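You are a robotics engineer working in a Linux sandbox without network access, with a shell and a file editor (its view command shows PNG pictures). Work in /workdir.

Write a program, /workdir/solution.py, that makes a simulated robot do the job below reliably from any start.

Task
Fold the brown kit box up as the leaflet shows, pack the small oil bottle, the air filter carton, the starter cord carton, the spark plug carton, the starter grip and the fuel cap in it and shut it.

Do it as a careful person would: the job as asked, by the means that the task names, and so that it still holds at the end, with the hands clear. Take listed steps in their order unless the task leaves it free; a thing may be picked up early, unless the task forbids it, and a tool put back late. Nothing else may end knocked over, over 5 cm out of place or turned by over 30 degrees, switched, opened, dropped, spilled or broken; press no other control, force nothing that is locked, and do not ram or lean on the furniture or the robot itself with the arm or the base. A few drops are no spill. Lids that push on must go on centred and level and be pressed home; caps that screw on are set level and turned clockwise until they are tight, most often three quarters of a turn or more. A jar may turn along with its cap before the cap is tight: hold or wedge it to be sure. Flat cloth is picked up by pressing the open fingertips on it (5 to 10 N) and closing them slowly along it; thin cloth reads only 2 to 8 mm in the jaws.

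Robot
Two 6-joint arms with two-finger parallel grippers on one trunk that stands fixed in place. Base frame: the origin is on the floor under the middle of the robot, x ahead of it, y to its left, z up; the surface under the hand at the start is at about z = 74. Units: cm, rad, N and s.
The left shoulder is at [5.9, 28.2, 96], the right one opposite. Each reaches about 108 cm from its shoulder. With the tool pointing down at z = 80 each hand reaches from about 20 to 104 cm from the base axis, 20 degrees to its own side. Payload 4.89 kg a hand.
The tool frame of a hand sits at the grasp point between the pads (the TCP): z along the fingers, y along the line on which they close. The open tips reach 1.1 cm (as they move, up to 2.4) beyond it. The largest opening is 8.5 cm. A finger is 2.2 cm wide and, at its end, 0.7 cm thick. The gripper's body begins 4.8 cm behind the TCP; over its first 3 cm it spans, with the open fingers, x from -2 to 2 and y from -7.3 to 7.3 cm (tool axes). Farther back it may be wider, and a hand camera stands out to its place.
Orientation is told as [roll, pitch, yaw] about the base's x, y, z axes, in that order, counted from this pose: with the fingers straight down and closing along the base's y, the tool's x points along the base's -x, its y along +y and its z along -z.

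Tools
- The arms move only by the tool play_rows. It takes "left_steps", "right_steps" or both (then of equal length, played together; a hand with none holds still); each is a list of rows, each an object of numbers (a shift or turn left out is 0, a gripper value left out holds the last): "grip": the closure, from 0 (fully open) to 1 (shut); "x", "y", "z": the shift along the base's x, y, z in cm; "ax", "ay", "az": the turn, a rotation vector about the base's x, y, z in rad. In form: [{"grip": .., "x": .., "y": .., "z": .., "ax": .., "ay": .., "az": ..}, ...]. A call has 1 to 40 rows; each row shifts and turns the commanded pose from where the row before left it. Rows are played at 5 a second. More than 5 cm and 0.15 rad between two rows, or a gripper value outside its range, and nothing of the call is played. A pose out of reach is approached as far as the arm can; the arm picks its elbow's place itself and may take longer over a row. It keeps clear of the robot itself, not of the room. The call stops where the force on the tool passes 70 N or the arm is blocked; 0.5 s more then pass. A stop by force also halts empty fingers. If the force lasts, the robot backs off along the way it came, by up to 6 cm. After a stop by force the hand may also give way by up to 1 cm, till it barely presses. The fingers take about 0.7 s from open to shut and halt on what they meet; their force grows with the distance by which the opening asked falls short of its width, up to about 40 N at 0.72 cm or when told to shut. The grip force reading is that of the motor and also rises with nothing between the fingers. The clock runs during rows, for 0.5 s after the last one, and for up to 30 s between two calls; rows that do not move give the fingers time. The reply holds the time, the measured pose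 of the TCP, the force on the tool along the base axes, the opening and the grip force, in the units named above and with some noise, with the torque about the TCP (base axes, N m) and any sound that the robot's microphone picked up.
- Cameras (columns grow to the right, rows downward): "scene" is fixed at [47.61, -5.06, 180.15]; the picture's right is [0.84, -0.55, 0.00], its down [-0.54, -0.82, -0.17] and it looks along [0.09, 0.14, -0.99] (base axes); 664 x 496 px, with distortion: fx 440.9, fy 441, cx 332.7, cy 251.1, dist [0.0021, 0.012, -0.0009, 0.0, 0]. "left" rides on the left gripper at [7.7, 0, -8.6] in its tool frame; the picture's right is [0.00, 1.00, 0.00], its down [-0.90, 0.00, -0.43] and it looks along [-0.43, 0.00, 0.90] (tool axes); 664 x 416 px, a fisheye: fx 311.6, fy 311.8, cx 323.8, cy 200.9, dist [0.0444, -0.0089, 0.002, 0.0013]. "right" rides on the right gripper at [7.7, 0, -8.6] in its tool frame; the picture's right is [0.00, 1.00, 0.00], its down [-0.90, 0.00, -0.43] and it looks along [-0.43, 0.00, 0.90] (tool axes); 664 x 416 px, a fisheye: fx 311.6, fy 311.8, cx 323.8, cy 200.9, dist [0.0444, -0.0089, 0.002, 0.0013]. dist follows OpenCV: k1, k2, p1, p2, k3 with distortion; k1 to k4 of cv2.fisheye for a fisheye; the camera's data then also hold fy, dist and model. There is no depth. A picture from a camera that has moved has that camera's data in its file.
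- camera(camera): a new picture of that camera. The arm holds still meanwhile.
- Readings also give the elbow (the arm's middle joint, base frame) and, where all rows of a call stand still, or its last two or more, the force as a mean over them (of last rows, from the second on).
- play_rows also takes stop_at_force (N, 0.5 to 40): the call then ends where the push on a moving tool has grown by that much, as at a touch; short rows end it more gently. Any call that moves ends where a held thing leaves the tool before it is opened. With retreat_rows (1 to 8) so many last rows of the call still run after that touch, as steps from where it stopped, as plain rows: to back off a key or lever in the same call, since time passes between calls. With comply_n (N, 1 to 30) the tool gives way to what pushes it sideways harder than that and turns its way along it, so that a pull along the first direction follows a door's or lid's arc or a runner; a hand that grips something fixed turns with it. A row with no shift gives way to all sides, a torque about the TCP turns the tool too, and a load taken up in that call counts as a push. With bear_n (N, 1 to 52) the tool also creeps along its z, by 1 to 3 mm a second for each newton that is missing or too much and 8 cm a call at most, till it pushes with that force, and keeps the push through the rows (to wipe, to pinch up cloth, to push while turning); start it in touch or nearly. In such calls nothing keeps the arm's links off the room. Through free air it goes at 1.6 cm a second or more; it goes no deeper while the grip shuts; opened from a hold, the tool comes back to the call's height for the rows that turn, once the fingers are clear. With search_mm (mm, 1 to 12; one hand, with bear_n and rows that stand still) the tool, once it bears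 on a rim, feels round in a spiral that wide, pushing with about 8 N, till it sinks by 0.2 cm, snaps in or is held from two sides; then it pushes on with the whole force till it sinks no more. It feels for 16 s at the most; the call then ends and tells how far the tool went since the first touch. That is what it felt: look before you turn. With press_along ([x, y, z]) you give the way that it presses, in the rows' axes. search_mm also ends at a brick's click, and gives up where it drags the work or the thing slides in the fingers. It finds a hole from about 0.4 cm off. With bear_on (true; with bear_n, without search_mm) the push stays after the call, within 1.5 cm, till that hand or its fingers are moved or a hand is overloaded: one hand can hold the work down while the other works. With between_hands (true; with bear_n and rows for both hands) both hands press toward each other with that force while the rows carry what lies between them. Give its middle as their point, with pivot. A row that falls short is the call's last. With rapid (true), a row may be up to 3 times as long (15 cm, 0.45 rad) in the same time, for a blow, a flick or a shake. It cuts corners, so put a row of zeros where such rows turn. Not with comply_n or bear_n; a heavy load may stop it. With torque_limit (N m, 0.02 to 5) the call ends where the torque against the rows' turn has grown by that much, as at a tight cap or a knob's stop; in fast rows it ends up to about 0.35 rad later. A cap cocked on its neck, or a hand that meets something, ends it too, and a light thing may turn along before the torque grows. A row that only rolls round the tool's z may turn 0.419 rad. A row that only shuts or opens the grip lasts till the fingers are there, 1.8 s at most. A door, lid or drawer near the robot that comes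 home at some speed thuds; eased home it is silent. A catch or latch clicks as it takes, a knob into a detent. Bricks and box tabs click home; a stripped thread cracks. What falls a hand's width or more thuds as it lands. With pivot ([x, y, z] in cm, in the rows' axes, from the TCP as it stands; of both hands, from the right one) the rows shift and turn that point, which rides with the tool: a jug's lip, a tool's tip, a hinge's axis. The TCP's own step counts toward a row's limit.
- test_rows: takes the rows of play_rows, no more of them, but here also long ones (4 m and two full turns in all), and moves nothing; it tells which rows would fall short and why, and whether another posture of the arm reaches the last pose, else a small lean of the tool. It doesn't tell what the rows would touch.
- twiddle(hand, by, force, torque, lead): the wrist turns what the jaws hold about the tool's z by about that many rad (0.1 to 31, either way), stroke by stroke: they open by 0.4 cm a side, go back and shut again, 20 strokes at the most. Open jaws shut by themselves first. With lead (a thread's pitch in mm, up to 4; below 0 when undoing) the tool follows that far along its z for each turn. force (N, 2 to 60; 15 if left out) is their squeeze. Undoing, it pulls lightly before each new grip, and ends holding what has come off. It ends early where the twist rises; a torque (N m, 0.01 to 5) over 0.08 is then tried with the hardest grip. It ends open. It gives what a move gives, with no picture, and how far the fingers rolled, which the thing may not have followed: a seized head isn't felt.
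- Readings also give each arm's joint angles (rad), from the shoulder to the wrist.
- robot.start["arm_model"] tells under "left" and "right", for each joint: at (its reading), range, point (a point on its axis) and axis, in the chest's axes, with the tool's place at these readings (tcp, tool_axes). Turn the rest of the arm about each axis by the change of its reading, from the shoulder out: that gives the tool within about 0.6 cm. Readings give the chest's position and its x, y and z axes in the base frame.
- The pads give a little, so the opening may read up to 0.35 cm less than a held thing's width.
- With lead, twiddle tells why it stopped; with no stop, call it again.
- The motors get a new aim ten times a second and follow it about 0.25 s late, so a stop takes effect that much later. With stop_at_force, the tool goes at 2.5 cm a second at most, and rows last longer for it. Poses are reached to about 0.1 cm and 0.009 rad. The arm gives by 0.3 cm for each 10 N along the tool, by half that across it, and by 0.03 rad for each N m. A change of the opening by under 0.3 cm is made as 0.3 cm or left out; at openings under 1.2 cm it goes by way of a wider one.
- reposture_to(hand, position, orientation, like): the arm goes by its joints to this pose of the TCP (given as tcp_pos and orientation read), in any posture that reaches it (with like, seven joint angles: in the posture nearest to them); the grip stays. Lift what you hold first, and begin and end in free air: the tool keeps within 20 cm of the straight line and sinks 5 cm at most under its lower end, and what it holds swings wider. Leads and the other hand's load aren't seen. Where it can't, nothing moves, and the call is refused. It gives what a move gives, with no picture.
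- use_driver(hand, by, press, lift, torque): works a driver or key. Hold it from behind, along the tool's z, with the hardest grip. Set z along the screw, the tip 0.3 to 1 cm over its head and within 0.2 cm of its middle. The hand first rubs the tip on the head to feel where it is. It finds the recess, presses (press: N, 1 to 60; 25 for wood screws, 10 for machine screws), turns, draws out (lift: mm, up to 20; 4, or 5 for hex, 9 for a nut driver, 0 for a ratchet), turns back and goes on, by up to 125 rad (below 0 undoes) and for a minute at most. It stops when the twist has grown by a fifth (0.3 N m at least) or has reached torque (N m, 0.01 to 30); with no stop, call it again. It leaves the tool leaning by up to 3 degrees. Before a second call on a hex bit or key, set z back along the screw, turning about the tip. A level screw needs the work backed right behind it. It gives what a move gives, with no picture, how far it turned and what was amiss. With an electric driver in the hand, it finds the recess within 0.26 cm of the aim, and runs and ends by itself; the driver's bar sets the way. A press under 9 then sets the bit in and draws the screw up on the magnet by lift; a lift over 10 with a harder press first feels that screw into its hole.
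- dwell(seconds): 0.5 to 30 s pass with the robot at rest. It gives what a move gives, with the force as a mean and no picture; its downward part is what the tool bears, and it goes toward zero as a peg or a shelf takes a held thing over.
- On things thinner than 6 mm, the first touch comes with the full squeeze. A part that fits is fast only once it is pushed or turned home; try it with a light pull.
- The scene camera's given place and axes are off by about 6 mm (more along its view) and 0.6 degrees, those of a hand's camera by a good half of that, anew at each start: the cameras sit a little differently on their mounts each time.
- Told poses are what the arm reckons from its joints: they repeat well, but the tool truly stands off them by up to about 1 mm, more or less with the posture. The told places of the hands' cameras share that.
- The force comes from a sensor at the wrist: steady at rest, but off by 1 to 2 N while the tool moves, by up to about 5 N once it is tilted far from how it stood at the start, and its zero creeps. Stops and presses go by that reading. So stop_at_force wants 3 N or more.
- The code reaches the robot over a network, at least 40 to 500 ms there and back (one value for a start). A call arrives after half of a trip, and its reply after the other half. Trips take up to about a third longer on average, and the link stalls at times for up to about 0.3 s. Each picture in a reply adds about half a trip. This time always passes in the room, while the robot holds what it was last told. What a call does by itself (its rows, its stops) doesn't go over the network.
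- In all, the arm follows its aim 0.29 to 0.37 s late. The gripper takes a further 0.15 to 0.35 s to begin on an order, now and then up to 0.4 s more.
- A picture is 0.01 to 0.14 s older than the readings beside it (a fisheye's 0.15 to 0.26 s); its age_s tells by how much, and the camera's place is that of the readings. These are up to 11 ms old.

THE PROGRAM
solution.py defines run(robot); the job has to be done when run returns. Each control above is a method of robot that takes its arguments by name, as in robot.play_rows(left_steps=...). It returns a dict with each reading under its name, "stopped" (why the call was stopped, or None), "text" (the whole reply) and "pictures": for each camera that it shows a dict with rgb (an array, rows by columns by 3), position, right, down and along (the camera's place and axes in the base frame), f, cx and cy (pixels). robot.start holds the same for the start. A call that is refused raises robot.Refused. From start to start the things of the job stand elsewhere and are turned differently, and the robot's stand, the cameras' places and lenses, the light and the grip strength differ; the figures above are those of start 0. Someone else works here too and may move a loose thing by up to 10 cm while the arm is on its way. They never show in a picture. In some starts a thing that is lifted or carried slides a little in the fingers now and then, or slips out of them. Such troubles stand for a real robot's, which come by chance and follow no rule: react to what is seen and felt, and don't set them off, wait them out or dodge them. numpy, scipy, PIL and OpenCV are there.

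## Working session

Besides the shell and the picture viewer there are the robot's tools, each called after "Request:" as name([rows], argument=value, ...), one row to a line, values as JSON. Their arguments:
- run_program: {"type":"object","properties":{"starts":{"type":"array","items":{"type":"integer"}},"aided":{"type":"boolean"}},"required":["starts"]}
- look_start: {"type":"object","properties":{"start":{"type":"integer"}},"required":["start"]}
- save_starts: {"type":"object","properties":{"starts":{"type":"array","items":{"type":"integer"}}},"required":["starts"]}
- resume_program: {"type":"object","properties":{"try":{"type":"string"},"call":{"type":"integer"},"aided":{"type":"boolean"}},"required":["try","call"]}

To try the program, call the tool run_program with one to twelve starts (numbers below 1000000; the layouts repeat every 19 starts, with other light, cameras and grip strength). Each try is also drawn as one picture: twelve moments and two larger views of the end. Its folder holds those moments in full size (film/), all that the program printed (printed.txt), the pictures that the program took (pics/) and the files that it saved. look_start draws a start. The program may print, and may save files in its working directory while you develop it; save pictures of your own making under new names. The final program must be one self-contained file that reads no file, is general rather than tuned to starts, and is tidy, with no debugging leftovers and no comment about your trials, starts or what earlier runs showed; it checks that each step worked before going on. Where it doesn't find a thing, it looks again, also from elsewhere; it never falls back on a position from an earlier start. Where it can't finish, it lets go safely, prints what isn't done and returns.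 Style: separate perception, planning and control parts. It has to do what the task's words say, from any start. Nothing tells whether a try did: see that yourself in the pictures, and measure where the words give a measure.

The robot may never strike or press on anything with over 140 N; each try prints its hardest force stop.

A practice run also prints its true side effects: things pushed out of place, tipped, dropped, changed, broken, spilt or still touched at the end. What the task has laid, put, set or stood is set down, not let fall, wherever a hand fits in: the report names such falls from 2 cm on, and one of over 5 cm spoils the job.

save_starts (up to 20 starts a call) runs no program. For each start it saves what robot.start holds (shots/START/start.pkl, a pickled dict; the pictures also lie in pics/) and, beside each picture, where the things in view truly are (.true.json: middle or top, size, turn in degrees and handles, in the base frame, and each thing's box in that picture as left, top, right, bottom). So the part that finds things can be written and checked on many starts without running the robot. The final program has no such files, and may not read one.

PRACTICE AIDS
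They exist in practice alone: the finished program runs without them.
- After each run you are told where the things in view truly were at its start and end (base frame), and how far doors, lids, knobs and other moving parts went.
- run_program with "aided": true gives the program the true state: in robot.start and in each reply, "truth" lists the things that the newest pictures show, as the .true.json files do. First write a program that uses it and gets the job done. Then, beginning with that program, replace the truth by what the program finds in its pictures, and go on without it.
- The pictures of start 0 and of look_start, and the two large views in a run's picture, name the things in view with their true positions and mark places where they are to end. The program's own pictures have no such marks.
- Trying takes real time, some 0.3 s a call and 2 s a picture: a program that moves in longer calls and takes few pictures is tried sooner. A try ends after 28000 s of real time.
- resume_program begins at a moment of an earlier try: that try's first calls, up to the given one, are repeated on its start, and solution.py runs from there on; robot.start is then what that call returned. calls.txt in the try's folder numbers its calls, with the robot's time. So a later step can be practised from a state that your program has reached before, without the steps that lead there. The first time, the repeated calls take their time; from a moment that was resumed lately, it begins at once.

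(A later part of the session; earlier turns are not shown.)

```bash
cd /workdir; cat src/e_job.py
```

```text
# ----------------------------------------------------------------------------
# Control: keeping track of the box and the parts
# ----------------------------------------------------------------------------

class Bench:
    """The arms at the table, and what is known of where things lie."""

    def __init__(self, robot):
        self.arms = Arms(robot)
        self.cameras = {hand: Camera() for hand in HANDS}
        self.table_edge = self.frame = self.first_sighting = None
        self.parts, self.fallen = {}, set()
        self.lid_raised = False

    @property
    def front(self):
        return self.frame.front_hand

    @property
    def lid(self):
        return self.frame.lid_hand

    def move(self, paths, **options):
        """Plays waypoints that are given in the box frame."""
        return self.arms.follow({hand: [replace(way, pose=self.frame.tool_pose(way.pose)) for way in ways]
                                 for hand, ways in paths.items()}, **options)

    def at(self, hand):
        return self.frame.local_pose(self.arms.aim[hand])

    def raised(self, hand, height=11.0):
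        """A waypoint in the box frame straight above the hand, at this height at least."""
        return Way(above(self.at(hand), max(height, self.at(hand)[2, 3])))

    def route(self, hand, end, height):
        """Waypoints in the base frame from where a hand is to over a pose, round the leaflet and over the lid."""
        poses = route(self.arms.aim[hand], end, height, self.table_edge)
        return [Way(matrix) for matrix in (over_lid(poses, self.frame) if self.lid_raised else poses)]

    def hold(self, hand, point, rotation, press=1.6, level=CARD):
        """Holds the box down with one hand's fingertips."""
        *approach, pressed = plan_press(point, rotation, press, level=level)
        self.move({hand: [self.raised(hand)] + approach})
        free = self.arms.force(hand)
        self.move({hand: [pressed]})
        DBG('hold', press, self.arms.force(hand) - free)
        if (self.arms.force(hand) - free)[2] < 5 * press:
            raise Trouble('the hand that should hold the box down meets nothing')

    def withdraw(self, hand):
        """Eases a hand's grip and takes it straight up."""
        here = self.arms.aim[hand]
        self.arms.follow({hand: [Way(here, gap=self.arms.gap(hand) + 1.0, rest=0.8), Way(above(here, max(here[2, 3], TABLE_Z + 24)), 10)]})

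    def view(self, hand):
        return View(self.arms.picture(hand), self.cameras[hand])

    def look_round(self, stations, hands=HANDS):
        """Views of the whole table from high above it."""
        self.arms.follow({hand: [Way(above(self.arms.aim[hand], max(self.arms.aim[hand][2, 3], TABLE_Z + 22)))] for hand in hands})
        views = []
        for station in stations:
            self.arms.follow({hand: [Way(survey_pose(hand, station), gap=MAX_GAP, rest=0.6)] for hand in hands})
            views += [self.view(hand) for hand in hands]
        return views

    def survey(self):
        """Finds the table's edge, the flat blank and the parts, and learns the cameras' mounts."""
        views = []
        for stations in SURVEYS:
            views += self.look_round(stations)
            if self.frame is None and not self._find_blank(views):
                continue
            self._note_parts(views, [part for part in PARTS if part not in self.parts])
            if len(self.parts) == len(PARTS):
                break
        if self.frame is None:
            raise Trouble('the flat box was not found')

    def _find_blank(self, views):
        self.table_edge = find_table_edge(views)
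        if self.table_edge is None:
            return False
        rough = search_box(views, (BLANK,), (self.table_edge + 5, -30), (self.table_edge + 40, 30), range(0, 360, 3))
        sighting = Sighting(list(views), (BLANK,), rough)
        fit_box([sighting], calibrate=True)
        if support(views, sighting.frame, BLANK) < 0.6:
            return False
        self.frame, self.first_sighting = sighting.frame, sighting
        for camera in self.cameras.values():
            learn_colours(camera, views, self.table_edge, self.frame)
        return True

    def shapes(self, part):
        return PARTS[part] if part in self.fallen else PARTS[part][:1]

    def _note_parts(self, views, parts):
        for part in parts:
            found = find_part(views, self.shapes(part), (self.table_edge, -62), (self.table_edge + 65, 62), 0.16)
            if found is not None:
                self.parts[part] = found

    def search_part(self, part):
        """Looks for a part that isn't where it was, from one round of stations after another."""
        self.parts.pop(part, None)
        for stations in SURVEYS:
            self._note_parts(self.look_round(stations), [part])
            if part in self.parts:
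                return
        raise Trouble(f'the {part} was not found')

    def look(self, *hands, shift=(0.0, 0.0, 0.0)):
        """Views of the box from its two ends."""
        stations = {self.front: FRONT_LOOK, self.lid: LID_LOOK}
        self.move({hand: [self.raised(hand), Way(shifted(stations[hand], np.array(shift)), gap=MAX_GAP, rest=0.6)] for hand in hands})
        return [self.view(hand) for hand in hands]

    def sharpen(self, views, *outlines):
        """Corrects the box's place on the edges in these views. Tells whether they bear it out."""
        sighting = Sighting(views, outlines, self.frame)
        fit_box([sighting])
        if min(support(views, sighting.frame, outline) for outline in outlines) < 0.6:
            return False
        self.frame = sighting.frame
        return True

    def locate_box(self, *outlines):
        """Finds the box with both hands, also where it isn't where it was. Returns the views."""
        for shift in ((0.0, 0.0, 0.0), (0.0, 0.0, 0.0), (3.0, 0.0, 8.0), (-4.0, 0.0, 8.0)):
            views, known = self.look(*HANDS, shift=shift), self.frame
            found = self.sharpen(views, *outlines)
            if not found:
                middle = np.array([known.x, known.y])
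                self.frame = search_box(views, outlines, middle - 15, middle + 15, known.heading + np.arange(-36, 37, 3))
                found = self.sharpen(views, *outlines)
            if not found:
                self.frame = known
            elif np.hypot(self.frame.x - known.x, self.frame.y - known.y) < 5.0:
                return views
        raise Trouble('the box was not found again')


# ----------------------------------------------------------------------------
# Control: handling the parts
# ----------------------------------------------------------------------------

class Packer:
    """Moves the parts out of the way and into the box."""
    TRIES = 4

    def __init__(self, bench):
        self.bench, self.arms = bench, bench.arms
        self.area = self.holding = None
        self.slots, self.packed = dict(SLOTS), {}

    def clear_working_area(self):
        """Sets aside the parts that lie where the blank or the fingers have to go."""
        bench = self.bench
        self.area = working_area(bench.frame, working_frame(bench.frame, bench.table_edge))
        for part in list(bench.parts):
            for _ in range(self.TRIES):
                if part not in bench.parts:
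                    self._sight(part)
                if clearance(self.area, bench.parts[part]) > 1.5:
                    break
                with self._minding_slips(part):
                    self._set_aside(part, self._take(part))
            else:
                raise Trouble(f'the {part} stays in the way')

    def gather(self):
        """Draws the parts that lie far out nearer, while the box is still flat, and leaves none in the way."""
        for part in list(self.bench.parts):
            if not self._plan(part).upright:
                self._reach(part)
        self.clear_working_area()

    def pack(self):
        """Puts each part at its place in the tray, and checks at the end that all which are in sight still lie in it."""
        bench = self.bench
        views = bench.locate_box(TRAY)
        for part in PARTS:
            views = self._pack(part)
        for part in PARTS:
            covered = any(space_between(self._place(part), other) < 0 for other in self._others(part))
            if not covered and not self._lies(views, part, lambda found: is_inside(found, bench.frame)):
                del self.packed[part]
                views = self._pack(part)

    def lower_held_part(self):
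        """Brings a part that is still in the fingers straight down until it rests."""
        if self.holding:
            hand = self.holding.hand
            self.arms.follow({hand: [Way(above(self.arms.aim[hand], self.holding.pose[2, 3]), 2.5)]}, stop_at_force=4.0)

    @contextmanager
    def _minding_slips(self, part):
        """After a slip the hand rises, and the part has to be looked for."""
        bench = self.bench
        try:
            yield
        except Slip:
            hand, self.holding = self.holding.hand, None
            del bench.parts[part]
            bench.fallen.add(part)
            bench.move({hand: [bench.raised(hand, 22.0)]})

    def _place(self, part):
        """Where a part is known to lie; a packed one goes with the box."""
        return slot_place(self.slots[part], self.packed[part], self.bench.frame) if part in self.packed else self.bench.parts[part]

    def _others(self, part):
        return [self._place(other) for other in self.bench.parts if other != part]

    def _pack(self, part):
        """Returns the views that were taken once the part lay at its place."""
        bench = self.bench
        for _ in range(2 * self.TRIES):
            if part in bench.parts and self._plan(part).floor and not self._free_grasps(part):
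                self._drag_inward(part)
            else:
                with self._minding_slips(part):
                    self._put_in(part)
            views = bench.locate_box(TRAY)
            if self._lies(views, part, lambda found: self._may_stay(part, found)):
                self.packed[part] = bench.parts[part].shape
                return views
        raise Trouble(f'the {part} is not packed')

    def _may_stay(self, part, found):
        """Whether a part lies at its slot, or elsewhere in the tray with room left for the rest, whose slots are then changed."""
        bench = self.bench
        if not is_inside(found, bench.frame):
            return False
        if is_at_slot(self.slots[part], found, bench.frame):
            return True
        waiting = {other: bench.parts[other].shape if other in bench.parts else PARTS[other][0]
                   for other in PARTS if other != part and other not in self.packed}
        slots = slots_round(found, self.slots, self.packed, waiting, bench.frame)
        DBG('stray', part, slots and {k: v for k, v in slots.items() if v != self.slots[k]})
        if slots:
            self.slots = {**slots, part: slot_of(found, bench.frame)}
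        return bool(slots)

    def _put_in(self, part):
        """Sets a part down at its slot, or a little beside it where it meets something; failing that, puts it back.

        Only the usual hold leaves the fingers room in the tray, so a part that needs another is first set down in the open.
        """
        bench = self.bench
        grasp = self._take(part)
        if not grasp.usual:
            self._set_aside(part, grasp)
            return
        target = slot_pose(self.slots[part], grasp, bench.frame)
        poses = route_to_tray(grasp.pose, target, bench.frame, bench.table_edge)
        self._carry(grasp, poses)
        if any(self._lower(grasp, shifted(target, bench.frame.axes @ nudge)) for nudge in NUDGES):
            bench.parts[part] = slot_place(self.slots[part], grasp.shape, bench.frame)
        else:
            self._carry(grasp, poses[::-1])
            self._lower(grasp, grasp.pose)
        self._let_go(grasp)

    def _lies(self, views, part, test):
        """Whether a part passes a test of its place in the tray; where the views leave a doubt, a hand takes a closer look."""
        bench = self.bench
        shapes = bench.shapes(part)
        slot = slot_place(self.slots[part], shapes[0], bench.frame)
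        found = find_part(views, shapes, slot.xy - 4, slot.xy + 4, 0.08, CARD)
        if found is not None:
            bench.parts[part] = found
        if found is None or not (is_at_slot(self.slots[part], found, bench.frame) and is_inside(found, bench.frame)):
            self._sight(part)
        return test(bench.parts[part])

    def _set_aside(self, part, grasp):
        """Puts a gripped part down at the nearest free spot on the table."""
        bench, found = self.bench, self.bench.parts[part]
        spot = free_spot(self.area, bench.table_edge, grasp.hand, found, self._others(part))
        target = shifted(grasp.pose, np.r_[spot.xy - found.xy, -grasp.floor])
        if bench.lid_raised and grasp.floor:
            self._carry(grasp, route_to_tray(target, grasp.pose, bench.frame, bench.table_edge)[::-1])
        else:
            self._carry(grasp, [way.pose for way in bench.route(grasp.hand, target, 7.0)])
        self._lower(grasp, target)
        self._let_go(grasp)
        bench.parts[part] = spot

    def _go_over(self, hand, matrix, gap):
        """Parks the other hand and brings this one to a pose from above."""
        bench, other = self.bench, next(other for other in HANDS if other != hand)
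        self.arms.follow({other: bench.route(other, parking_pose(other, bench.frame), 24.0)})
        ways = bench.route(hand, matrix, 14.0)
        self.arms.follow({hand: [replace(ways[0], gap=gap)] + ways[1:] + [Way(matrix, rest=0.6)]})

    def _plan(self, part):
        return plan_grasp(self.bench.parts[part], self.bench.frame)

    def _meets_box(self, grasp):
        return self.bench.lid_raised and meets_box(grasp.pose, grasp.opening, self.bench.frame)

    def _is_hemmed_in(self, grasp):
        return not grasp.floor and self._meets_box(grasp)

    def _free_grasps(self, part):
        others = self._others(part)
        return [grasp for grasp in every_grasp(self.bench.parts[part], self.bench.frame)
                if not self._meets_box(grasp) and not meets_parts(grasp.pose, grasp.opening, others)]

    def _sight(self, part):
        """Looks at a part from right above it until it lies as it was expected to. Returns its usual grasp."""
        bench = self.bench
        for _ in range(2 * self.TRIES):
            searched = part not in bench.parts
            if searched:
                bench.search_part(part)
            expected, grasp = bench.parts[part], self._plan(part)
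            if self._is_hemmed_in(grasp):
                self._drag_out(part)
                continue
            self._go_over(grasp.hand, grasp.hover, MAX_GAP)
            found = find_part([bench.view(grasp.hand)], bench.shapes(part), expected.xy - 12, expected.xy + 12, 0.08, grasp.floor, searched)
< truncated lines 326-375 >
... self.arms.follow({hand: [Way(shifted(behind, W * 8), gap=0.0, rest=0.4), Way(shifted(behind, W * 3), 12)]})
            self.arms.follow({hand: [Way(behind, 2.5)]}, stop_at_force=4.0)
            end = shifted(self.arms.aim[hand], pull)
            self.arms.follow({hand: [Way(end, 5), Way(shifted(end, W * 8), 10)]})
            self.bench.parts[part] = found.moved(pull)
        raise Trouble(f'the {part} is out of reach')

    def _take(self, part):
        """Grips a part where it lies, by a hold that leaves the fingers room and has not failed there."""
        failed = []
        for _ in range(2 * self.TRIES):
            self._reach(part)
            grasps = [grasp for grasp in self._free_grasps(part) if not any(is_near(grasp.pose, other, 0.7, 20) for other in failed)]
            DBG('grasps', len(grasps), grasps and (grasps[0].hold, grasps[0].opening))
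            if not grasps:
                (self._drag_inward if self.bench.lid_raised and self._plan(part).floor else self._drag_out)(part)
            elif self._grip(grasps[0]):
                return grasps[0]
            else:
                failed.append(grasps[0].pose)
        raise Trouble(f'the {part} could not be gripped')

    def _grip(self, grasp):
        """Tells whether the fingers got down beside the part and closed on it; if not, the hand goes back up."""
        hand, width, over = grasp.hand, grasp.hold.width, shifted(grasp.pose, W * (grasp.shape.height + 0.5 + 2.0 * bool(grasp.floor)))
        self.arms.follow({hand: [Way(above(over, self.arms.aim[hand][2, 3]), gap=grasp.opening, rest=0.4), Way(over, 12)]})
        if not self.arms.follow({hand: [Way(grasp.pose, 2.5)]}, stop_at_force=5.0):
            self.arms.follow({hand: [Way(grasp.pose, gap=width - 0.7, rest=1.0)]})
            if abs(self.arms.gap(hand) - width + 0.1) < 0.35:
                self.holding = grasp
                return True
        wider = max(self.arms.gap(hand), width + LEAST_PLAY)
        self.arms.follow({hand: [Way(self.arms.aim[hand], gap=wider, rest=0.6), Way(grasp.hover, 10)]})
        return False

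    def _carry(self, grasp, poses):
        self.arms.follow({grasp.hand: [Way(matrix, 14.0) for matrix in poses]}, carrying=True)
        INHAND(self, grasp)

    def _lower(self, grasp, target):
        """Lowers the held part by feel. Tells whether it got down to the pose, and didn't come to rest on something else."""
        hand = grasp.hand
        clear = shifted(self.arms.aim[hand], W * 0.4)
        self.arms.follow({hand: [Way(clear), Way(above(target, clear[2, 3]), 5, rest=0.4)]}, carrying=True)
        descent = [Way(shifted(target, W * 0.4), 2.5), Way(shifted(target, -W * 0.05), 1.0)]
        self.arms.follow({hand: descent}, carrying=True, stop_at_force=4.0)
        return self.arms.aim[hand][2, 3] < target[2, 3] + 1.3

    def _let_go(self, grasp):
        hand = grasp.hand
        self.arms.follow({hand: [Way(self.arms.aim[hand], gap=grasp.hold.width + 0.7, rest=0.8)]})
        self.holding = None
        self.arms.follow({hand: [Way(shifted(self.arms.aim[hand], W * 3), 8), Way(above(self.arms.aim[hand], TABLE_Z + 12))]})


# ----------------------------------------------------------------------------
# Control: folding the box
# ----------------------------------------------------------------------------

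class Folder:
    """Folds the box. One hand holds the card down while the other works."""
    TRIES = 3

    def __init__(self, bench):
        self.bench, self.arms = bench, bench.arms

    def square_blank(self):
        """Slides the blank under both hands' fingertips to its working place. It lags behind them, so they go farther."""
        bench, lead = self.bench, 1.2
        goal = working_frame(bench.frame, bench.table_edge)
        for _ in range(2 * self.TRIES):
            start = bench.frame
            self._slide(goal, lead)
            views = bench.locate_box(BLANK)
            if well_placed(bench.frame, goal):
                sighting = Sighting(views, (BLANK,), bench.frame)
                fit_box([bench.first_sighting, sighting], calibrate=True)
                bench.frame = sighting.frame
                return
            asked, made = travel(start, goal), travel(start, bench.frame)
            DBG('slide', lead, (asked @ made) / (asked @ asked) / lead)
            lead = np.clip(lead * (asked @ asked) / max(asked @ made, 0.1), 1.0, 2.0)
        raise Trouble('the blank could not be slid to a working place')

    def _slide(self, goal, lead):
        bench, rotation = self.bench, hand_down(0, 8, 0)
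        bench.move({hand: [bench.raised(hand, 16.0)] + plan_press(spot[:2], rotation, 0.65, MAX_GAP)
                    for hand, spot in zip((bench.front, bench.lid), SLIDE_SPOTS)})
        frames = frames_between(bench.frame, goal, int(lead * abs(travel(bench.frame, goal)).max() / 0.9) + 2, lead)
        self.arms.follow({hand: [Way(frame.tool_pose(bench.at(hand))) for frame in frames] for hand in HANDS})
        bench.frame = goal

    def _lift_edge(self, hand, panel, press=15.0, end=56):
        """Rubs a flat panel's edge up with one pad, so that it stays a little open."""
        bench = self.bench
        for height, level in ((10.0, -0.1), (4.0, -0.2), (4.0, 0.0), (4.0, -0.1)):
            bench.move({hand: panel.approach(height, level)})
            bench.move({hand: [Way(bench.at(hand), rest=1.2)]}, bear_n=press, press_along=(bench.frame.axes @ -panel.out).tolist())
            arc = panel.rub_up(bench.at(hand), end)
            bench.move({hand: arc})
            loaded = self.arms.force(hand)
            bench.move({hand: panel.let_back(arc)})
            if np.linalg.norm(loaded - self.arms.force(hand)) > 2.0:
                return
        raise Trouble('a panel could not be lifted off the table')

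    def _stand_up(self, lifted, pushed, rotation, end, hold, back, press=15.0):
        """Lifts a flat panel's edge at one place and pushes the panel over at another, so that it stays standing."""
        bench = self.bench
        self._lift_edge(bench.lid, lifted, press)
        bench.move({bench.lid: pushed.push_over(bench.at(bench.lid), rotation, end, hold, back)})

    def _fold_until_done(self, name, hand, fold, is_open, sides=(1, -1), shift=(0.0, 0.0, 0.0)):
        """Folds a panel on each side, looks at them and folds again those that are still open."""
        for _ in range(self.TRIES):
            for su in sides:
                fold(su)
            view, = self.bench.look(hand, shift=shift)
            sides = [su for su in sides if is_open(view, su)]
            DBG('open', name, sides)
            if not sides:
                return
        raise Trouble(f'{name} does not stay folded')

    def fold_sides(self):
        """Stands both side walls up."""
        bench, rotation = self.bench, hand_down(90, 18, 90)

        def fold(su):
            bench.move({bench.lid: [Way(tips_at((0, 6, 9), rotation))]})
            self._stand_up(side_panel(su, 1.5), side_panel(su, 2.3), rotation, 165, 4.0, 75)
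            bench.move({bench.lid: [Way(tips_at((0, 6, 9), rotation))]})

        bench.hold(bench.front, (0, -1), hand_down(0, 40, -90))
        bench.sharpen(bench.look(bench.lid), BLANK)
        self._fold_until_done('a side wall', bench.lid, fold, lambda view, su: side_is_open(view, bench.frame, su), shift=-4 * V)

    def fold_ears(self):
        """Turns the back ears in, then the front ones."""
        bench = self.bench
        self._fold_ears(bench.lid, 1, FLAT_LID)
        bench.move({bench.front: [bench.raised(bench.front, 12.0), Way(tips_at((0, -16, 16), hand_down(-90)))]})
        bench.hold(bench.lid, (0, 2.3), hand_down(90, 26, 90))
        self._fold_ears(bench.front, -1, FLAT_FRONT)

    def _fold_ears(self, hand, sv, outline):
        bench = self.bench

        def is_open(view, su):
            bench.sharpen([view], outline)
            return ear_is_open(view, bench.frame, su, sv)

        bench.sharpen(bench.look(hand), outline)
        self._fold_until_done('an ear', hand, lambda su: bench.move({hand: plan_ear(su, sv)}), is_open)

    def fold_front(self):
        """Rolls the front wall over the ears and presses its tabs home."""
        bench, hand = self.bench, self.bench.front
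        self._grip_inner_wall()
        bench.move({hand: plan_front_crease()})
        for _ in range(self.TRIES):
            clicks = self.arms.clicks
            self._roll_front()
            views = bench.look(hand)
            DBG('front', self.arms.clicks - clicks, round(support(views, bench.frame, FRONT_WALL, 0.4), 2), round(support(views, bench.frame, TRAY, 0.4), 2))
            if self.arms.clicks > clicks and support(views, bench.frame, FRONT_WALL, 0.4) > 0.6:
                return
        raise Trouble('the front wall does not lock')

    def _grip_inner_wall(self):
        bench, hand = self.bench, self.bench.front
        for _ in range(self.TRIES):
            self._lift_edge(hand, INNER_PANEL, end=88)
            bench.move({hand: [bench.raised(hand, 10.0)] + plan_fork()})
            if self._holds_card(hand):
                return
            bench.move({hand: plan_fork()[1::-1]})
        raise Trouble('the inner wall could not be gripped')

    def _holds_card(self, hand):
        return self.arms.gap(hand) > 0.12

    def _roll_front(self):
        bench, hand = self.bench, self.bench.front
        bench.move({hand: plan_roll()})
        bench.move({hand: [Way(squeezing(2.2), 3, gap=0.0, rest=0.6)]})
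        for _ in range(8):
            if self.arms.gap(hand) < 1.1:
                break
            bench.move({hand: [Way(squeezing(self.arms.gap(hand) - 0.5), 2, rest=0.6)]})
        bench.move({hand: [Way(bench.at(hand), rest=0.6), Way(bench.at(hand), gap=3.0, rest=1.0), bench.raised(hand, 12.0)]})
        bench.move({hand: plan_press((0, -7.8), hand_down(0), 0.3, level=5.5)})
        for force in (20, 35):
            bench.move({hand: [Way(bench.at(hand), rest=1.6)]}, bear_n=force)

    def crease_lid(self):
        """Stands the lid's two wings and its flap up while the lid lies flat."""
        bench, hand, rotation = self.bench, self.bench.lid, hand_down(90, 18, 90)

        def fold_wing(su):
            bench.move({hand: [Way(tips_at((0, 28.5, 9), rotation))]})
            self._stand_up(wing_panel(su, 23.5), wing_panel(su, 24), rotation, 172, 4.0, 80)
            bench.move({hand: [Way(tips_at((0, 28.5, 9), rotation))]})

        def fold_flap(_):
            bench.move({hand: [Way(tips_at((0, 33, 10), hand_down(0)), gap=RUB_GAP)]})
            self._stand_up(FLAP_PANEL, FLAP_PANEL, hand_down(0, 8, 90), 112, 1.0, 50, press=18.0)

        bench.locate_box(FLAT_LID, TRAY)
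        bench.move({hand: [Way(pose((0, 31, 24), hand_down(90)))]})
        bench.hold(bench.front, (0, 19.9), hand_down(0, 40, -90))
        self._fold_until_done('a wing', hand, fold_wing, lambda view, su: wing_is_open(view, bench.frame, su), shift=5 * V)
        bench.hold(bench.front, (0, 17), hand_down(0, 40, -90), 1.7)
        self._fold_until_done('the flap', hand, fold_flap, lambda view, _: flap_is_open(view, bench.frame), (1,), 5 * V)

    def raise_lid(self):
        """Sets the back wall's crease, so that wall and lid stand off the table."""
        bench, hand = self.bench, self.bench.lid
        bench.hold(bench.front, (0, 4.3), hand_down(0, 30, -90), 1.3)
        for _ in range(self.TRIES):
            bench.move({hand: plan_pinch()})
            bench.move({hand: plan_back_crease() if self._holds_card(hand) else plan_pinch()[1::-1]})
            if not lid_is_flat(bench.look(hand)[0], bench.frame):
                bench.lid_raised = True
                return
            bench.move({hand: [Way(pose((0, 33, 24), hand_down(45)))]})
        raise Trouble('the lid does not stay raised')

    def shut_lid(self):
        """Shuts the lid, and looks whether it stays down with the hands off it."""
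        bench = self.bench
        for _ in range(self.TRIES):
            self._tuck_lid_in()
            views = dict(zip(HANDS, bench.locate_box(TRAY)))
            if lid_is_shut(views[bench.front], views[bench.lid], bench.frame):
                return
        raise Trouble('the lid does not stay shut')

    def _tuck_lid_in(self):
        """One hand lowers the lid while the other tucks its flap in behind the front wall."""
        bench, front, lid = self.bench, self.bench.front, self.bench.lid
        bench.hold(front, (0, -7.6), hand_down(0, 55, -90), 0.6, 5.4)
        bench.move({lid: plan_lid_push()})
        bench.move({front: [Way(shifted(bench.at(front), W * 1.5 - V), 8), Way(shifted(tucking(62, 50, 2.5), -V * 4))]})
        bench.move({front: [Way(shifted(tucking(66, 50, 1.3), -V * 2))], lid: [Way(straddling(68), 3)]})
        bench.move({front: [Way(tucking(66, flap, 1.3), 5) for flap in (50, 62, 74, 86, 98, 110)]})
        for angle in (74, 79, 83):
            bench.move({front: [Way(shifted(tucking(66, 110, 1.3), -0.15 * (V + W)), 2.5)], lid: [Way(straddling(angle), 1.5)]})
        bench.move({front: [Way(shifted(bench.at(front), W * 0.5 - V * 2), 4), Way(tips_at((0, -10, 9), hand_down(0, 55, -90)))]})
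        bench.move({lid: [Way(straddling(angle), 3) for angle in (87, 92)]})
        over, pressed = plan_press((0, -6.6), hand_down(0, 55, -90), 0.6, level=5.4)[1:]
        bench.move({front: [over, pressed]})
        bench.move({front: [over], lid: [Way(shifted(bench.at(lid), 1.5 * (V + W)), 6), Way(shifted(bench.at(lid), V * 6 + W * 10))]})
        bench.move({front: [replace(pressed, rest=1.0), replace(over, speed=3.0), Way(above(over.pose, 16.0))]})


def run(robot):
    """Folds the tray, packs it and shuts it, step by step; a step that can't be finished ends the job."""
    bench = Bench(robot)
    packer, folder = Packer(bench), Folder(bench)
    steps = [('finding the box and the parts', bench.survey),
             ('making room', packer.clear_working_area),
             ('squaring the blank', folder.square_blank),
             ('gathering the parts', packer.gather),
             ('folding the sides', folder.fold_sides),
             ('folding the ears', folder.fold_ears),
             ('folding the front wall', folder.fold_front),
             ('creasing the wings and the flap', folder.crease_lid),
             ('raising the lid', folder.raise_lid),
             ('packing', packer.pack),
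             ('shutting the lid', folder.shut_lid)]
    for index, (_, step) in enumerate(steps):
        try:
            step()
        except (Trouble, robot.Refused) as trouble:
            print(f"Stopped because {trouble}. Not done: {', '.join(name for name, _ in steps[index:])}.")
            for release in (packer.lower_held_part, lambda: bench.withdraw('left'), lambda: bench.withdraw('right')):
                with suppress(Trouble, robot.Refused):
                    release()
            return
    print('The box is folded, packed and shut.')
```

```bash
cd /workdir; cat src/a_head.py src/d_control.py src/dev.py; cat w/drop.py w/fake2.py
```

```text
"""Fold the brown kit box, pack the six parts in it and shut it.

Lengths are in cm, forces in N, angles in degrees unless a name says otherwise.
The box frame has u across the box (toward the robot), v from the front wall
toward the lid and w up from the table.
"""
import re
from contextlib import contextmanager, suppress
from dataclasses import dataclass, replace
from typing import Optional

import cv2
import numpy as np
from scipy import ndimage
from scipy.optimize import least_squares
from scipy.spatial.transform import Rotation

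# ----------------------------------------------------------------------------
# Geometry
# ----------------------------------------------------------------------------

HANDS = ('left', 'right')
U, V, W = np.eye(3)
TABLE_Z = 74.0
TOOL_DOWN = np.diag([-1.0, 1.0, -1.0])
MAX_GAP = 8.5
FINGER_WIDTH, FINGER_THICK = 2.2, 0.7

CARD = 0.3
HALF_WIDTH, HALF_DEPTH, WALL = 10.65, 8.15, 5.1
EAR_V = 7.85
WALL_TOP, INNER_WALL = 0.7, 4.95
LID_V, LID_HALF, LID = HALF_DEPTH + WALL, 10.2, 15.3
FLAP_V, FLAP, WING = LID_V + LID, 4.2, 4.2


class Trouble(Exception):
    """A step did not work out."""


class Slip(Trouble):
    """What was carried has left the fingers."""


def sind(angle):
    return np.sin(np.radians(angle))


def cosd(angle):
    return np.cos(np.radians(angle))


def heading(angle):
    return np.array([cosd(angle), sind(angle), 0.0])


def bearing(vector):
    return np.degrees(np.arctan2(vector[1], vector[0]))


def turn(axis, angle):
    return Rotation.from_rotvec(np.asarray(axis, float) * np.radians(angle)).as_matrix()


def wrap(angle, period=360.0):
    return (angle + period / 2) % period - period / 2


def pose(position, rotation):
    matrix = np.eye(4)
    matrix[:3, :3], matrix[:3, 3] = rotation, position
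    return matrix


def shifted(matrix, shift):
    return pose(matrix[:3, 3] + shift, matrix[:3, :3])


def difference(first, second):
    """The shift and the rotation vector (rad) from one pose to another."""
    return np.r_[second[:3, 3] - first[:3, 3], Rotation.from_matrix(second[:3, :3] @ first[:3, :3].T).as_rotvec()]


def between(first, second, part):
    step = difference(first, second) * part
    return pose(first[:3, 3] + step[:3], Rotation.from_rotvec(step[3:]).as_matrix() @ first[:3, :3])


def tip_reach(gap):
    """How far the fingertips stand beyond the TCP at this opening."""
    return np.sqrt(5.75 ** 2 - (gap / 2 - 0.55) ** 2) - 3.3


@dataclass(frozen=True)
class BoxFrame:
    """Where the box lies. `heading` is the direction from its front wall to its lid."""
    x: float
    y: float
    heading: float

    @property
    def side(self):
        """+1 with the lid on the robot's right, -1 (a mirrored frame) with it on its left."""
        return 1.0 if sind(self.heading) < 0 else -1.0

    @property
    def axes(self):
        v = heading(self.heading)
        return np.column_stack([self.side * np.cross(v, W), v, W])

    @property
    def front_hand(self):
        return 'left' if self.side > 0 else 'right'

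    @property
    def lid_hand(self):
        return 'right' if self.side > 0 else 'left'

    def points(self, local):
        return np.asarray(local, float) @ self.axes.T + [self.x, self.y, TABLE_Z]

    def local(self, points):
        return (np.asarray(points, float) - [self.x, self.y, TABLE_Z]) @ self.axes

    def tool_pose(self, local):
        return pose(self.points(local[:3, 3]), self.axes @ local[:3, :3] * [1, self.side, 1])

    def local_pose(self, matrix):
        return pose(self.local(matrix[:3, 3]), self.axes.T @ matrix[:3, :3] * [1, self.side, 1])


@dataclass(frozen=True)
class Way:
    """A waypoint: the tool's pose, the speed to it (cm/s), a new opening, and a rest there (s)."""
    pose: np.ndarray
    speed: float = 22.0
    gap: Optional[float] = None
    rest: float = 0.0


# ----------------------------------------------------------------------------
# Control: the arms
# ----------------------------------------------------------------------------

class Arms:
    """Turns waypoints into rows and keeps track of the readings and the commanded poses."""
    ROW_TIME, ROW_TURN, CALL_ROWS, GIVE = 0.2, 0.14, 40, 0.015

    def __init__(self, robot):
        self.robot = robot
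        self.readings = dict(robot.start)
        self.aim = {hand: self.measured(hand) for hand in HANDS}
        self.adrift = set(HANDS)
        self.clicks = 0

    def measured(self, hand):
        rotation = Rotation.from_euler('xyz', self.readings[hand + '_orientation']).as_matrix()
        return pose(self.readings[hand + '_tcp_pos'], rotation @ TOOL_DOWN)

    def force(self, hand):
        return np.array(self.readings[hand + '_contact_force'])

    def gap(self, hand):
        return self.readings[hand + '_finger_gap']

    def picture(self, hand):
        """A picture from a hand's camera, once the hand has come to rest in free air."""
        for _ in range(4):
            before = self.measured(hand)
            reply = self.robot.camera(camera=hand)
            self.readings.update(reply)
            if np.linalg.norm(difference(before, self.measured(hand))[:3]) < 0.04:
                break
        self.aim[hand] = self.measured(hand)
        return reply['pictures'][hand]

    def follow(self, paths, carrying=False, **options):
        """Plays the hands' waypoints together. Tells whether an asked-for force stop came."""
        lines = {hand: self._samples(hand, ways) for hand, ways in paths.items()}
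        while any(lines.values()):
            length = max(map(len, lines.values()))
            lines = {hand: line + [(line[-1][0], None)] * (length - len(line)) for hand, line in lines.items()}
            stop = self._play({hand: line[:self.CALL_ROWS] for hand, line in lines.items()}, options)
            if stop is None:
                self.aim.update({hand: line[:self.CALL_ROWS][-1][0] for hand, line in lines.items()})
                lines = {hand: line[self.CALL_ROWS:] for hand, line in lines.items()}
                continue
            intended, self.aim, self.adrift = self.aim, {hand: self.measured(hand) for hand in HANDS}, set(HANDS)
            if 'stop_at_force' in options and 'as was asked' in stop:
                return True
            if 'left the tool' not in stop:
                raise Trouble(stop)
            if carrying:
                raise Slip(stop)
            row = int(re.search(r'row (\d+)', stop).group(1))
            lines = {hand: self._rejoined(hand, lines.get(hand, [(intended[hand], None)] * row), row) for hand in HANDS}
        for hand in paths:
            if 'bear_n' in options:
                self.adrift.add(hand)
                self.aim[hand] = shifted(self.measured(hand), -self.GIVE * self.force(hand))
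            elif hand in self.adrift and np.linalg.norm(self.force(hand)) < 2.0:
                self.adrift.remove(hand)
                self.aim[hand] = self.measured(hand)
        return False

    def _play(self, lines, options):
        """One call of the robot. Returns why it ended early, or None."""
        reply = self.robot.play_rows(**{hand + '_steps': self._rows(hand, line) for hand, line in lines.items()}, **options)
        self.readings.update(reply)
        notes = reply['text'].splitlines()
        self.clicks += sum(note.count('click') for note in notes if note.startswith('heard'))
        return reply['stopped'] or next((note for note in notes if 'out of reach' in note), None)

    def _samples(self, hand, ways):
        """One pose and opening (or None) for each row."""
        samples, last = [], self.aim[hand]
        for way in ways:
            line = []
            for target in wrist_turn(last, way.pose):
                step = difference(last, target)
                count = int(np.ceil(max(np.linalg.norm(step[:3]) / (way.speed * self.ROW_TIME),
                                        np.linalg.norm(step[3:]) / self.ROW_TURN, 1e-3)))
                line += [between(last, target, (k + 1) / count) for k in range(count)]
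                last = target
            line += [last] * int(round(way.rest / self.ROW_TIME))
            samples += [(line[0], way.gap)] + [(matrix, None) for matrix in line[1:]]
        return samples

    def _rows(self, hand, samples):
        rows, last = [], self.aim[hand]
        for target, gap in samples:
            rows.append(dict(zip(('x', 'y', 'z', 'ax', 'ay', 'az'), difference(last, target).tolist())))
            if gap is not None:
                rows[-1]['grip'] = float(np.clip(1 - gap / MAX_GAP, 0, 1))
            last = target
        return rows

    def _rejoined(self, hand, line, done):
        """What is left of a path after a harmless stop, from where the hand stands."""
        gaps = [gap for _, gap in line[:done] if gap is not None]
        return self._samples(hand, [Way(line[done - 1][0], gap=gaps[-1] if gaps else None)]) + line[done:]


# ---------------------------------------------------------------- development only
np.set_printoptions(precision=2, suppress=True, linewidth=200)
LOG = open('log.txt', 'w')
def log(*a):
    LOG.write(' '.join(map(str, a)) + '\n'); LOG.flush()
import os
log(os.getcwd())
class Spy:
    """Wraps the robot, logs every call and keeps the truth."""
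    def __init__(s, robot):
        s.r = robot; s.start = robot.start; s.Refused = robot.Refused; s.n = 0; s.truth = {}; s.frame = None; s.last = {}; s.tag = ''; s.always = (); s.note(robot.start)
    def note(s, r):
        s.fresh = {t['name'].replace('brown kit box ', ''): t for t in r.get('truth', [])}; s.truth.update(s.fresh)
    def true_frame(s):
        b = s.truth['brown kit box']; return BoxFrame(b['centre'][0], b['centre'][1], b['yaw'] + 90)
    def angles(s):
        now = {(''.join(w[0] for w in n.split()) if ' ' in n else n): round(t['now']) for n, t in s.fresh.items() if 'now' in t}
        b = s.fresh.get('brown kit box')
        if b: now['box'] = (b['centre'][0], b['centre'][1], b['centre'][2], b['yaw'], b['tilt'])
        o = ' '.join(f'{k}={v}' for k, v in now.items() if s.last.get(k, 0) != v or k in s.always); s.last.update(now); return o
    def __getattr__(s, name):
        def call(**kw):
            r = getattr(s.r, name)(**kw); s.n += 1; s.lastr = r
            if name == 'test_rows': return r
            s.note(r); o = f'#{s.n} {s.tag}'; s.tag = ''
            if name == 'camera': o += ' shot ' + kw['camera']
            else:
                o += f" {r['t']:.0f}s"
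                for h in HANDS:
                    if h + '_steps' in kw or name == 'dwell':
                        p, F = np.array(r[h + '_tcp_pos']), np.array(r[h + '_contact_force'])
                        if s.frame: p, F = s.frame.local(p), F @ s.frame.axes
                        o += f" {h[0].upper()}({p[0]:.1f},{p[1]:.1f},{p[2]:.1f}) F({F[0]:.0f},{F[1]:.0f},{F[2]:.0f}) g{r[h + '_finger_gap']:.1f}/{r.get(h + '_gripper_force', 0):.0f}"
                extra = [l for l in r['text'].split('\n') if l.strip() and not l.startswith(('t:', 'left_', 'right_', 'chest', 'stopped', 'stops so far')) and 'joints allow' not in l]
                if r['stopped'] or extra: o += ' !! ' + (r['stopped'] or '')[:100] + ' / '.join(extra)[:200]
            log(o, s.angles()); return r
        return call

import pickle, traceback
SPY = None; BENCH = None; META = []
def DBG(*a): log('>>', *a)
def pname(sh): return next(p for p in PARTS if sh in PARTS[p])
def tname(p): return 'small oil bottle' if p == 'oil bottle' else p
BOTTLE, FILTER, CORD, PLUG, GRIP, CAP = PARTS
def INHAND(packer, grasp):
    v = packer.bench.view(grasp.hand); t = SPY.truth[tname(pname(grasp.shape))]; T = packer.arms.measured(grasp.hand)
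    DBG('inhand', pname(grasp.shape), (np.array(t['centre']) - T[:3, 3]) @ T[:3, :3], 'planned', round(grasp.offset, 1), 'tilt', t['tilt'])
def ferr():
    t = SPY.true_frame(); f = BENCH.frame
    return f'err({t.local([f.x, f.y, 74])[0]:.1f},{t.local([f.x, f.y, 74])[1]:.1f},{wrap(f.heading - t.heading):.1f})'
def _patch():
    B = Bench; view0, sharp0, init0 = B.view, B.sharpen, B.__init__
    def init(s, robot):
        global BENCH
        init0(s, robot); BENCH = s
        if RESUME:
            d = pickle.load(open(f'/workdir/runs/{RESUME[0]}/state_{RESUME[1]}.pkl', 'rb'))
            s.frame = BoxFrame(*d['frame']); s.table_edge = d['edge']; s.parts = {p: Found(PARTS[p][0], *d['parts'][p]) for p in PARTS if p in d['parts']}
            for h in HANDS: s.cameras[h].mount, s.cameras[h].tint, s.cameras[h].card_warmth = (*d['cams'][h], d['cams'][h][1][0] - d['cams'][h][1][2] + .25)[:3]
            s.lid_raised = RESUME[1] in ('pack', 'shut_lid'); s.arms.aim = d['aim']; s.arms.adrift = d['adrift']; SPY.n = d['n']; SPY.frame = s.frame; SPY.truth = {**d['truth'], **SPY.truth}
    def view(s, hand):
        v = view0(s, hand)
        META.append(dict(n=SPY.n, hand=hand, step=SPY.step, by=[f.name for f in traceback.extract_stack()[-6:-1]], truth=dict(SPY.truth), tool=s.arms.measured(hand), gap=s.arms.gap(hand),
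                         frame=s.frame and (s.frame.x, s.frame.y, s.frame.heading), mount=s.cameras[hand].mount, tint=s.cameras[hand].tint, card=s.cameras[hand].card_warmth, edge=s.table_edge,
                         pic={k: w for k, w in SPY.lastr['pictures'][hand].items() if k != 'rgb'}, png=cv2.imencode('.png', np.asarray(SPY.lastr['pictures'][hand]['rgb']))[1]))
        pickle.dump(META[-1], open('meta.pkl', 'ab')); return v
    def sharpen(s, views, *o):
        r = sharp0(s, views, *o); SPY.frame = s.frame
        DBG('sharpen', r, ferr(), [round(float(support(views, s.frame, k)), 2) for k in o]); return r
    B.__init__, B.view, B.sharpen = init, view, sharpen
    fp0 = find_part
    def fp(views, shapes, *a):
        part = pname(shapes[0]); f = fp0(views, shapes, *a); t = SPY.truth.get(tname(part))
        if len(views) <= 2 or f is None:
            DBG('find', part + ('#%d' % shapes.index(f.shape) if f and len(shapes) > 1 else ''), 'NONE' if f is None else '%.1f,%.1f,%d/%.2f' % (f.x - t['centre'][0], f.y - t['centre'][1], 0 if f.shape.round else wrap(f.heading - t['yaw'], 180), f.match),
                t and (BENCH.frame.local(t['centre']), round(wrap(t['yaw'] - BENCH.frame.heading - 90, 180)), t['tilt']))
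        return f
    globals()['find_part'] = fp
    def wrapstep(cls, name):
        f = getattr(cls, name)
        def g(s, *a):
            b = BENCH; SPY.step = name
            if RESUME and name == RESUME[1]: SPY.on = True
            if not SPY.on: return
            if b.frame:
                SPY.frame = b.frame
                pickle.dump(dict(frame=(b.frame.x, b.frame.y, b.frame.heading), edge=b.table_edge, parts={p: (k.x, k.y, k.heading, k.match) for p, k in b.parts.items()},
                                 cams={h: (c.mount, c.tint, c.card_warmth) for h, c in b.cameras.items()}, aim=b.arms.aim, adrift=b.arms.adrift, n=SPY.n, truth=SPY.truth), open(f'state_{name}.pkl', 'wb'))
            log('==', name, 'call', SPY.n, 't', round(b.arms.readings['t']), *([ferr()] if b.frame else []), ' '.join(f'{k}={v}' for k, v in SPY.last.items() if v and k != 'box'))
            try: r = f(s, *a)
            except Exception as e:
                log('== FAIL', name, repr(e)[:300], ' '.join(f'{k}={v}' for k, v in SPY.last.items() if v)); raise
            if name == UNTIL:
                log('== STOP', ' '.join(f'{k}={v}' for k, v in SPY.last.items() if v)); raise Trouble('dev stop')
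            return r
        setattr(cls, name, g)
    for cls, names in ((Bench, 'survey'), (Packer, 'clear_working_area gather pack'), (Folder, 'square_blank fold_sides fold_ears fold_front crease_lid raise_lid shut_lid')):
        for name in names.split(): wrapstep(cls, name)
_run = run
def run(robot):
    global SPY
    SPY = Spy(robot); SPY.on = not RESUME; SPY.step = ''; _patch()
    try: _run(SPY)
    except Exception: log('== CRASH', traceback.format_exc()); raise
    log('== END t', round(BENCH.arms.readings['t']), ' '.join(f'{k}={v}' for k, v in SPY.last.items() if v))
    if BENCH.frame and SPY.truth:
        f = SPY.true_frame(); log('== parts', *[f"{p.split()[-2][:4]}{f.local(SPY.truth[tname(p)]['centre']).round(1).tolist()}" for p in PARTS])

# dev: put parts at awkward places before packing
_pack0 = Packer.pack
def _pack_with_drops(s):
    b = s.bench; b.locate_box(TRAY)
    for part, u, v, w, *cam in DROPS:
        g = s._take(part)
        side = 1 if g.hand == b.lid else -1
        tgt = b.frame.tool_pose(pose((u, v, w), hand_down(*cam)))
        s._carry(g, over_lid(route(g.pose, b.frame.tool_pose(pose((u, v, w), hand_down(cam[0]))), max(w, 11), b.table_edge), b.frame) + [tgt])
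        s.arms.follow({g.hand: [Way(tgt, gap=g.shape.width + 1.5, rest=1.4)]}); s.holding = None
        b.move({g.hand: [b.raised(g.hand, 24.0), Way(pose((u, v, 24), hand_down(cam[0])), gap=8.5, rest=.6)]}); del b.parts[part]; b.fallen.add(part)
        b.view(g.hand); t = SPY.truth[tname(part)]; DBG('DROPPED', part, b.frame.local(t['centre']), t['tilt'])
    log('== dropped call', SPY.n)
    return _pack0(s)
Packer.pack = _pack_with_drops
import sys,types,os; sys.path.insert(0,'/workdir/w')
from fake import *
os.chdir('/workdir')
src=''.join(open('src/'+f).read() for f in sorted(os.listdir('src')) if f[1]=='_')
for i in map(int,sys.argv[1:]):
    m=types.ModuleType('sol'); sys.modules['sol']=m; exec(src,m.__dict__); T=truth(i); f=Fake(i,False); b=T['brown kit box']; B=[]
    m.DBG=m.INHAND=lambda *a:None; m.View=lambda *a:None; m.fit_box=m.learn_colours=lambda *a,**k:None
    m.support=lambda *a:1.; m.card_share=lambda *a:0.; m.Arms.clicks=property(lambda s:f.n,lambda s,v:None)
    m.find_table_edge=lambda v:b['centre'][0]-21; m.search_box=lambda *a:m.BoxFrame(*b['centre'][:2],b['yaw']+90)
    i0=m.Bench.__init__
    def init(s,r): i0(s,r); B.append(s)
    m.Bench.__init__=init; m.is_at_slot=m.is_inside=lambda *a:True
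    def fp(v,p,*a):
        sh=p[0]; p=next(k for k in m.PARTS if sh in m.PARTS[k]); t=T['small oil bottle' if p=='oil bottle' else p]; return B[0].parts.get(p) or m.Found(sh,*t['centre'][:2],t['yaw'],1.)
    m.find_part=fp; m.Arms.GIVE=0; rng=np.random.default_rng(0)
    m.Arms.force=lambda s,h:np.array([0,0,30+100.*f.n]); m.Arms.gap=lambda s,h:f.g[h]+.6 if f.g[h]>.1 else .5
    if os.environ.get('PATCH'): exec(os.environ['PATCH'])
    pr=f.play_rows; out=[]
    def play(**kw):
        import traceback
        r=pr(**kw); c,e=f.worst[-1]; j7=max(abs(a.q[5]) for a in f.arm.values())
        if c<float(os.environ.get("C",4.5)) or e>.1 or j7>2.9: out.append('%s:c%.1f%s%s'%('/'.join(f'{k.name[-9:]}{k.lineno}' for k in traceback.extract_stack()[2:-1] if k.name not in('follow','move','<lambda>','<genexpr>','_attempt')),c,' reach%.1f'%e if e>.1 else '',' j7 %.2f'%j7 if j7>2.9 else ''))
        return r
    f.play_rows=play; m.print=lambda *a:out.append(a[0][:60]); m.run(f); print(i,'calls',f.n,'t',round(f.t),out,flush=True)
```

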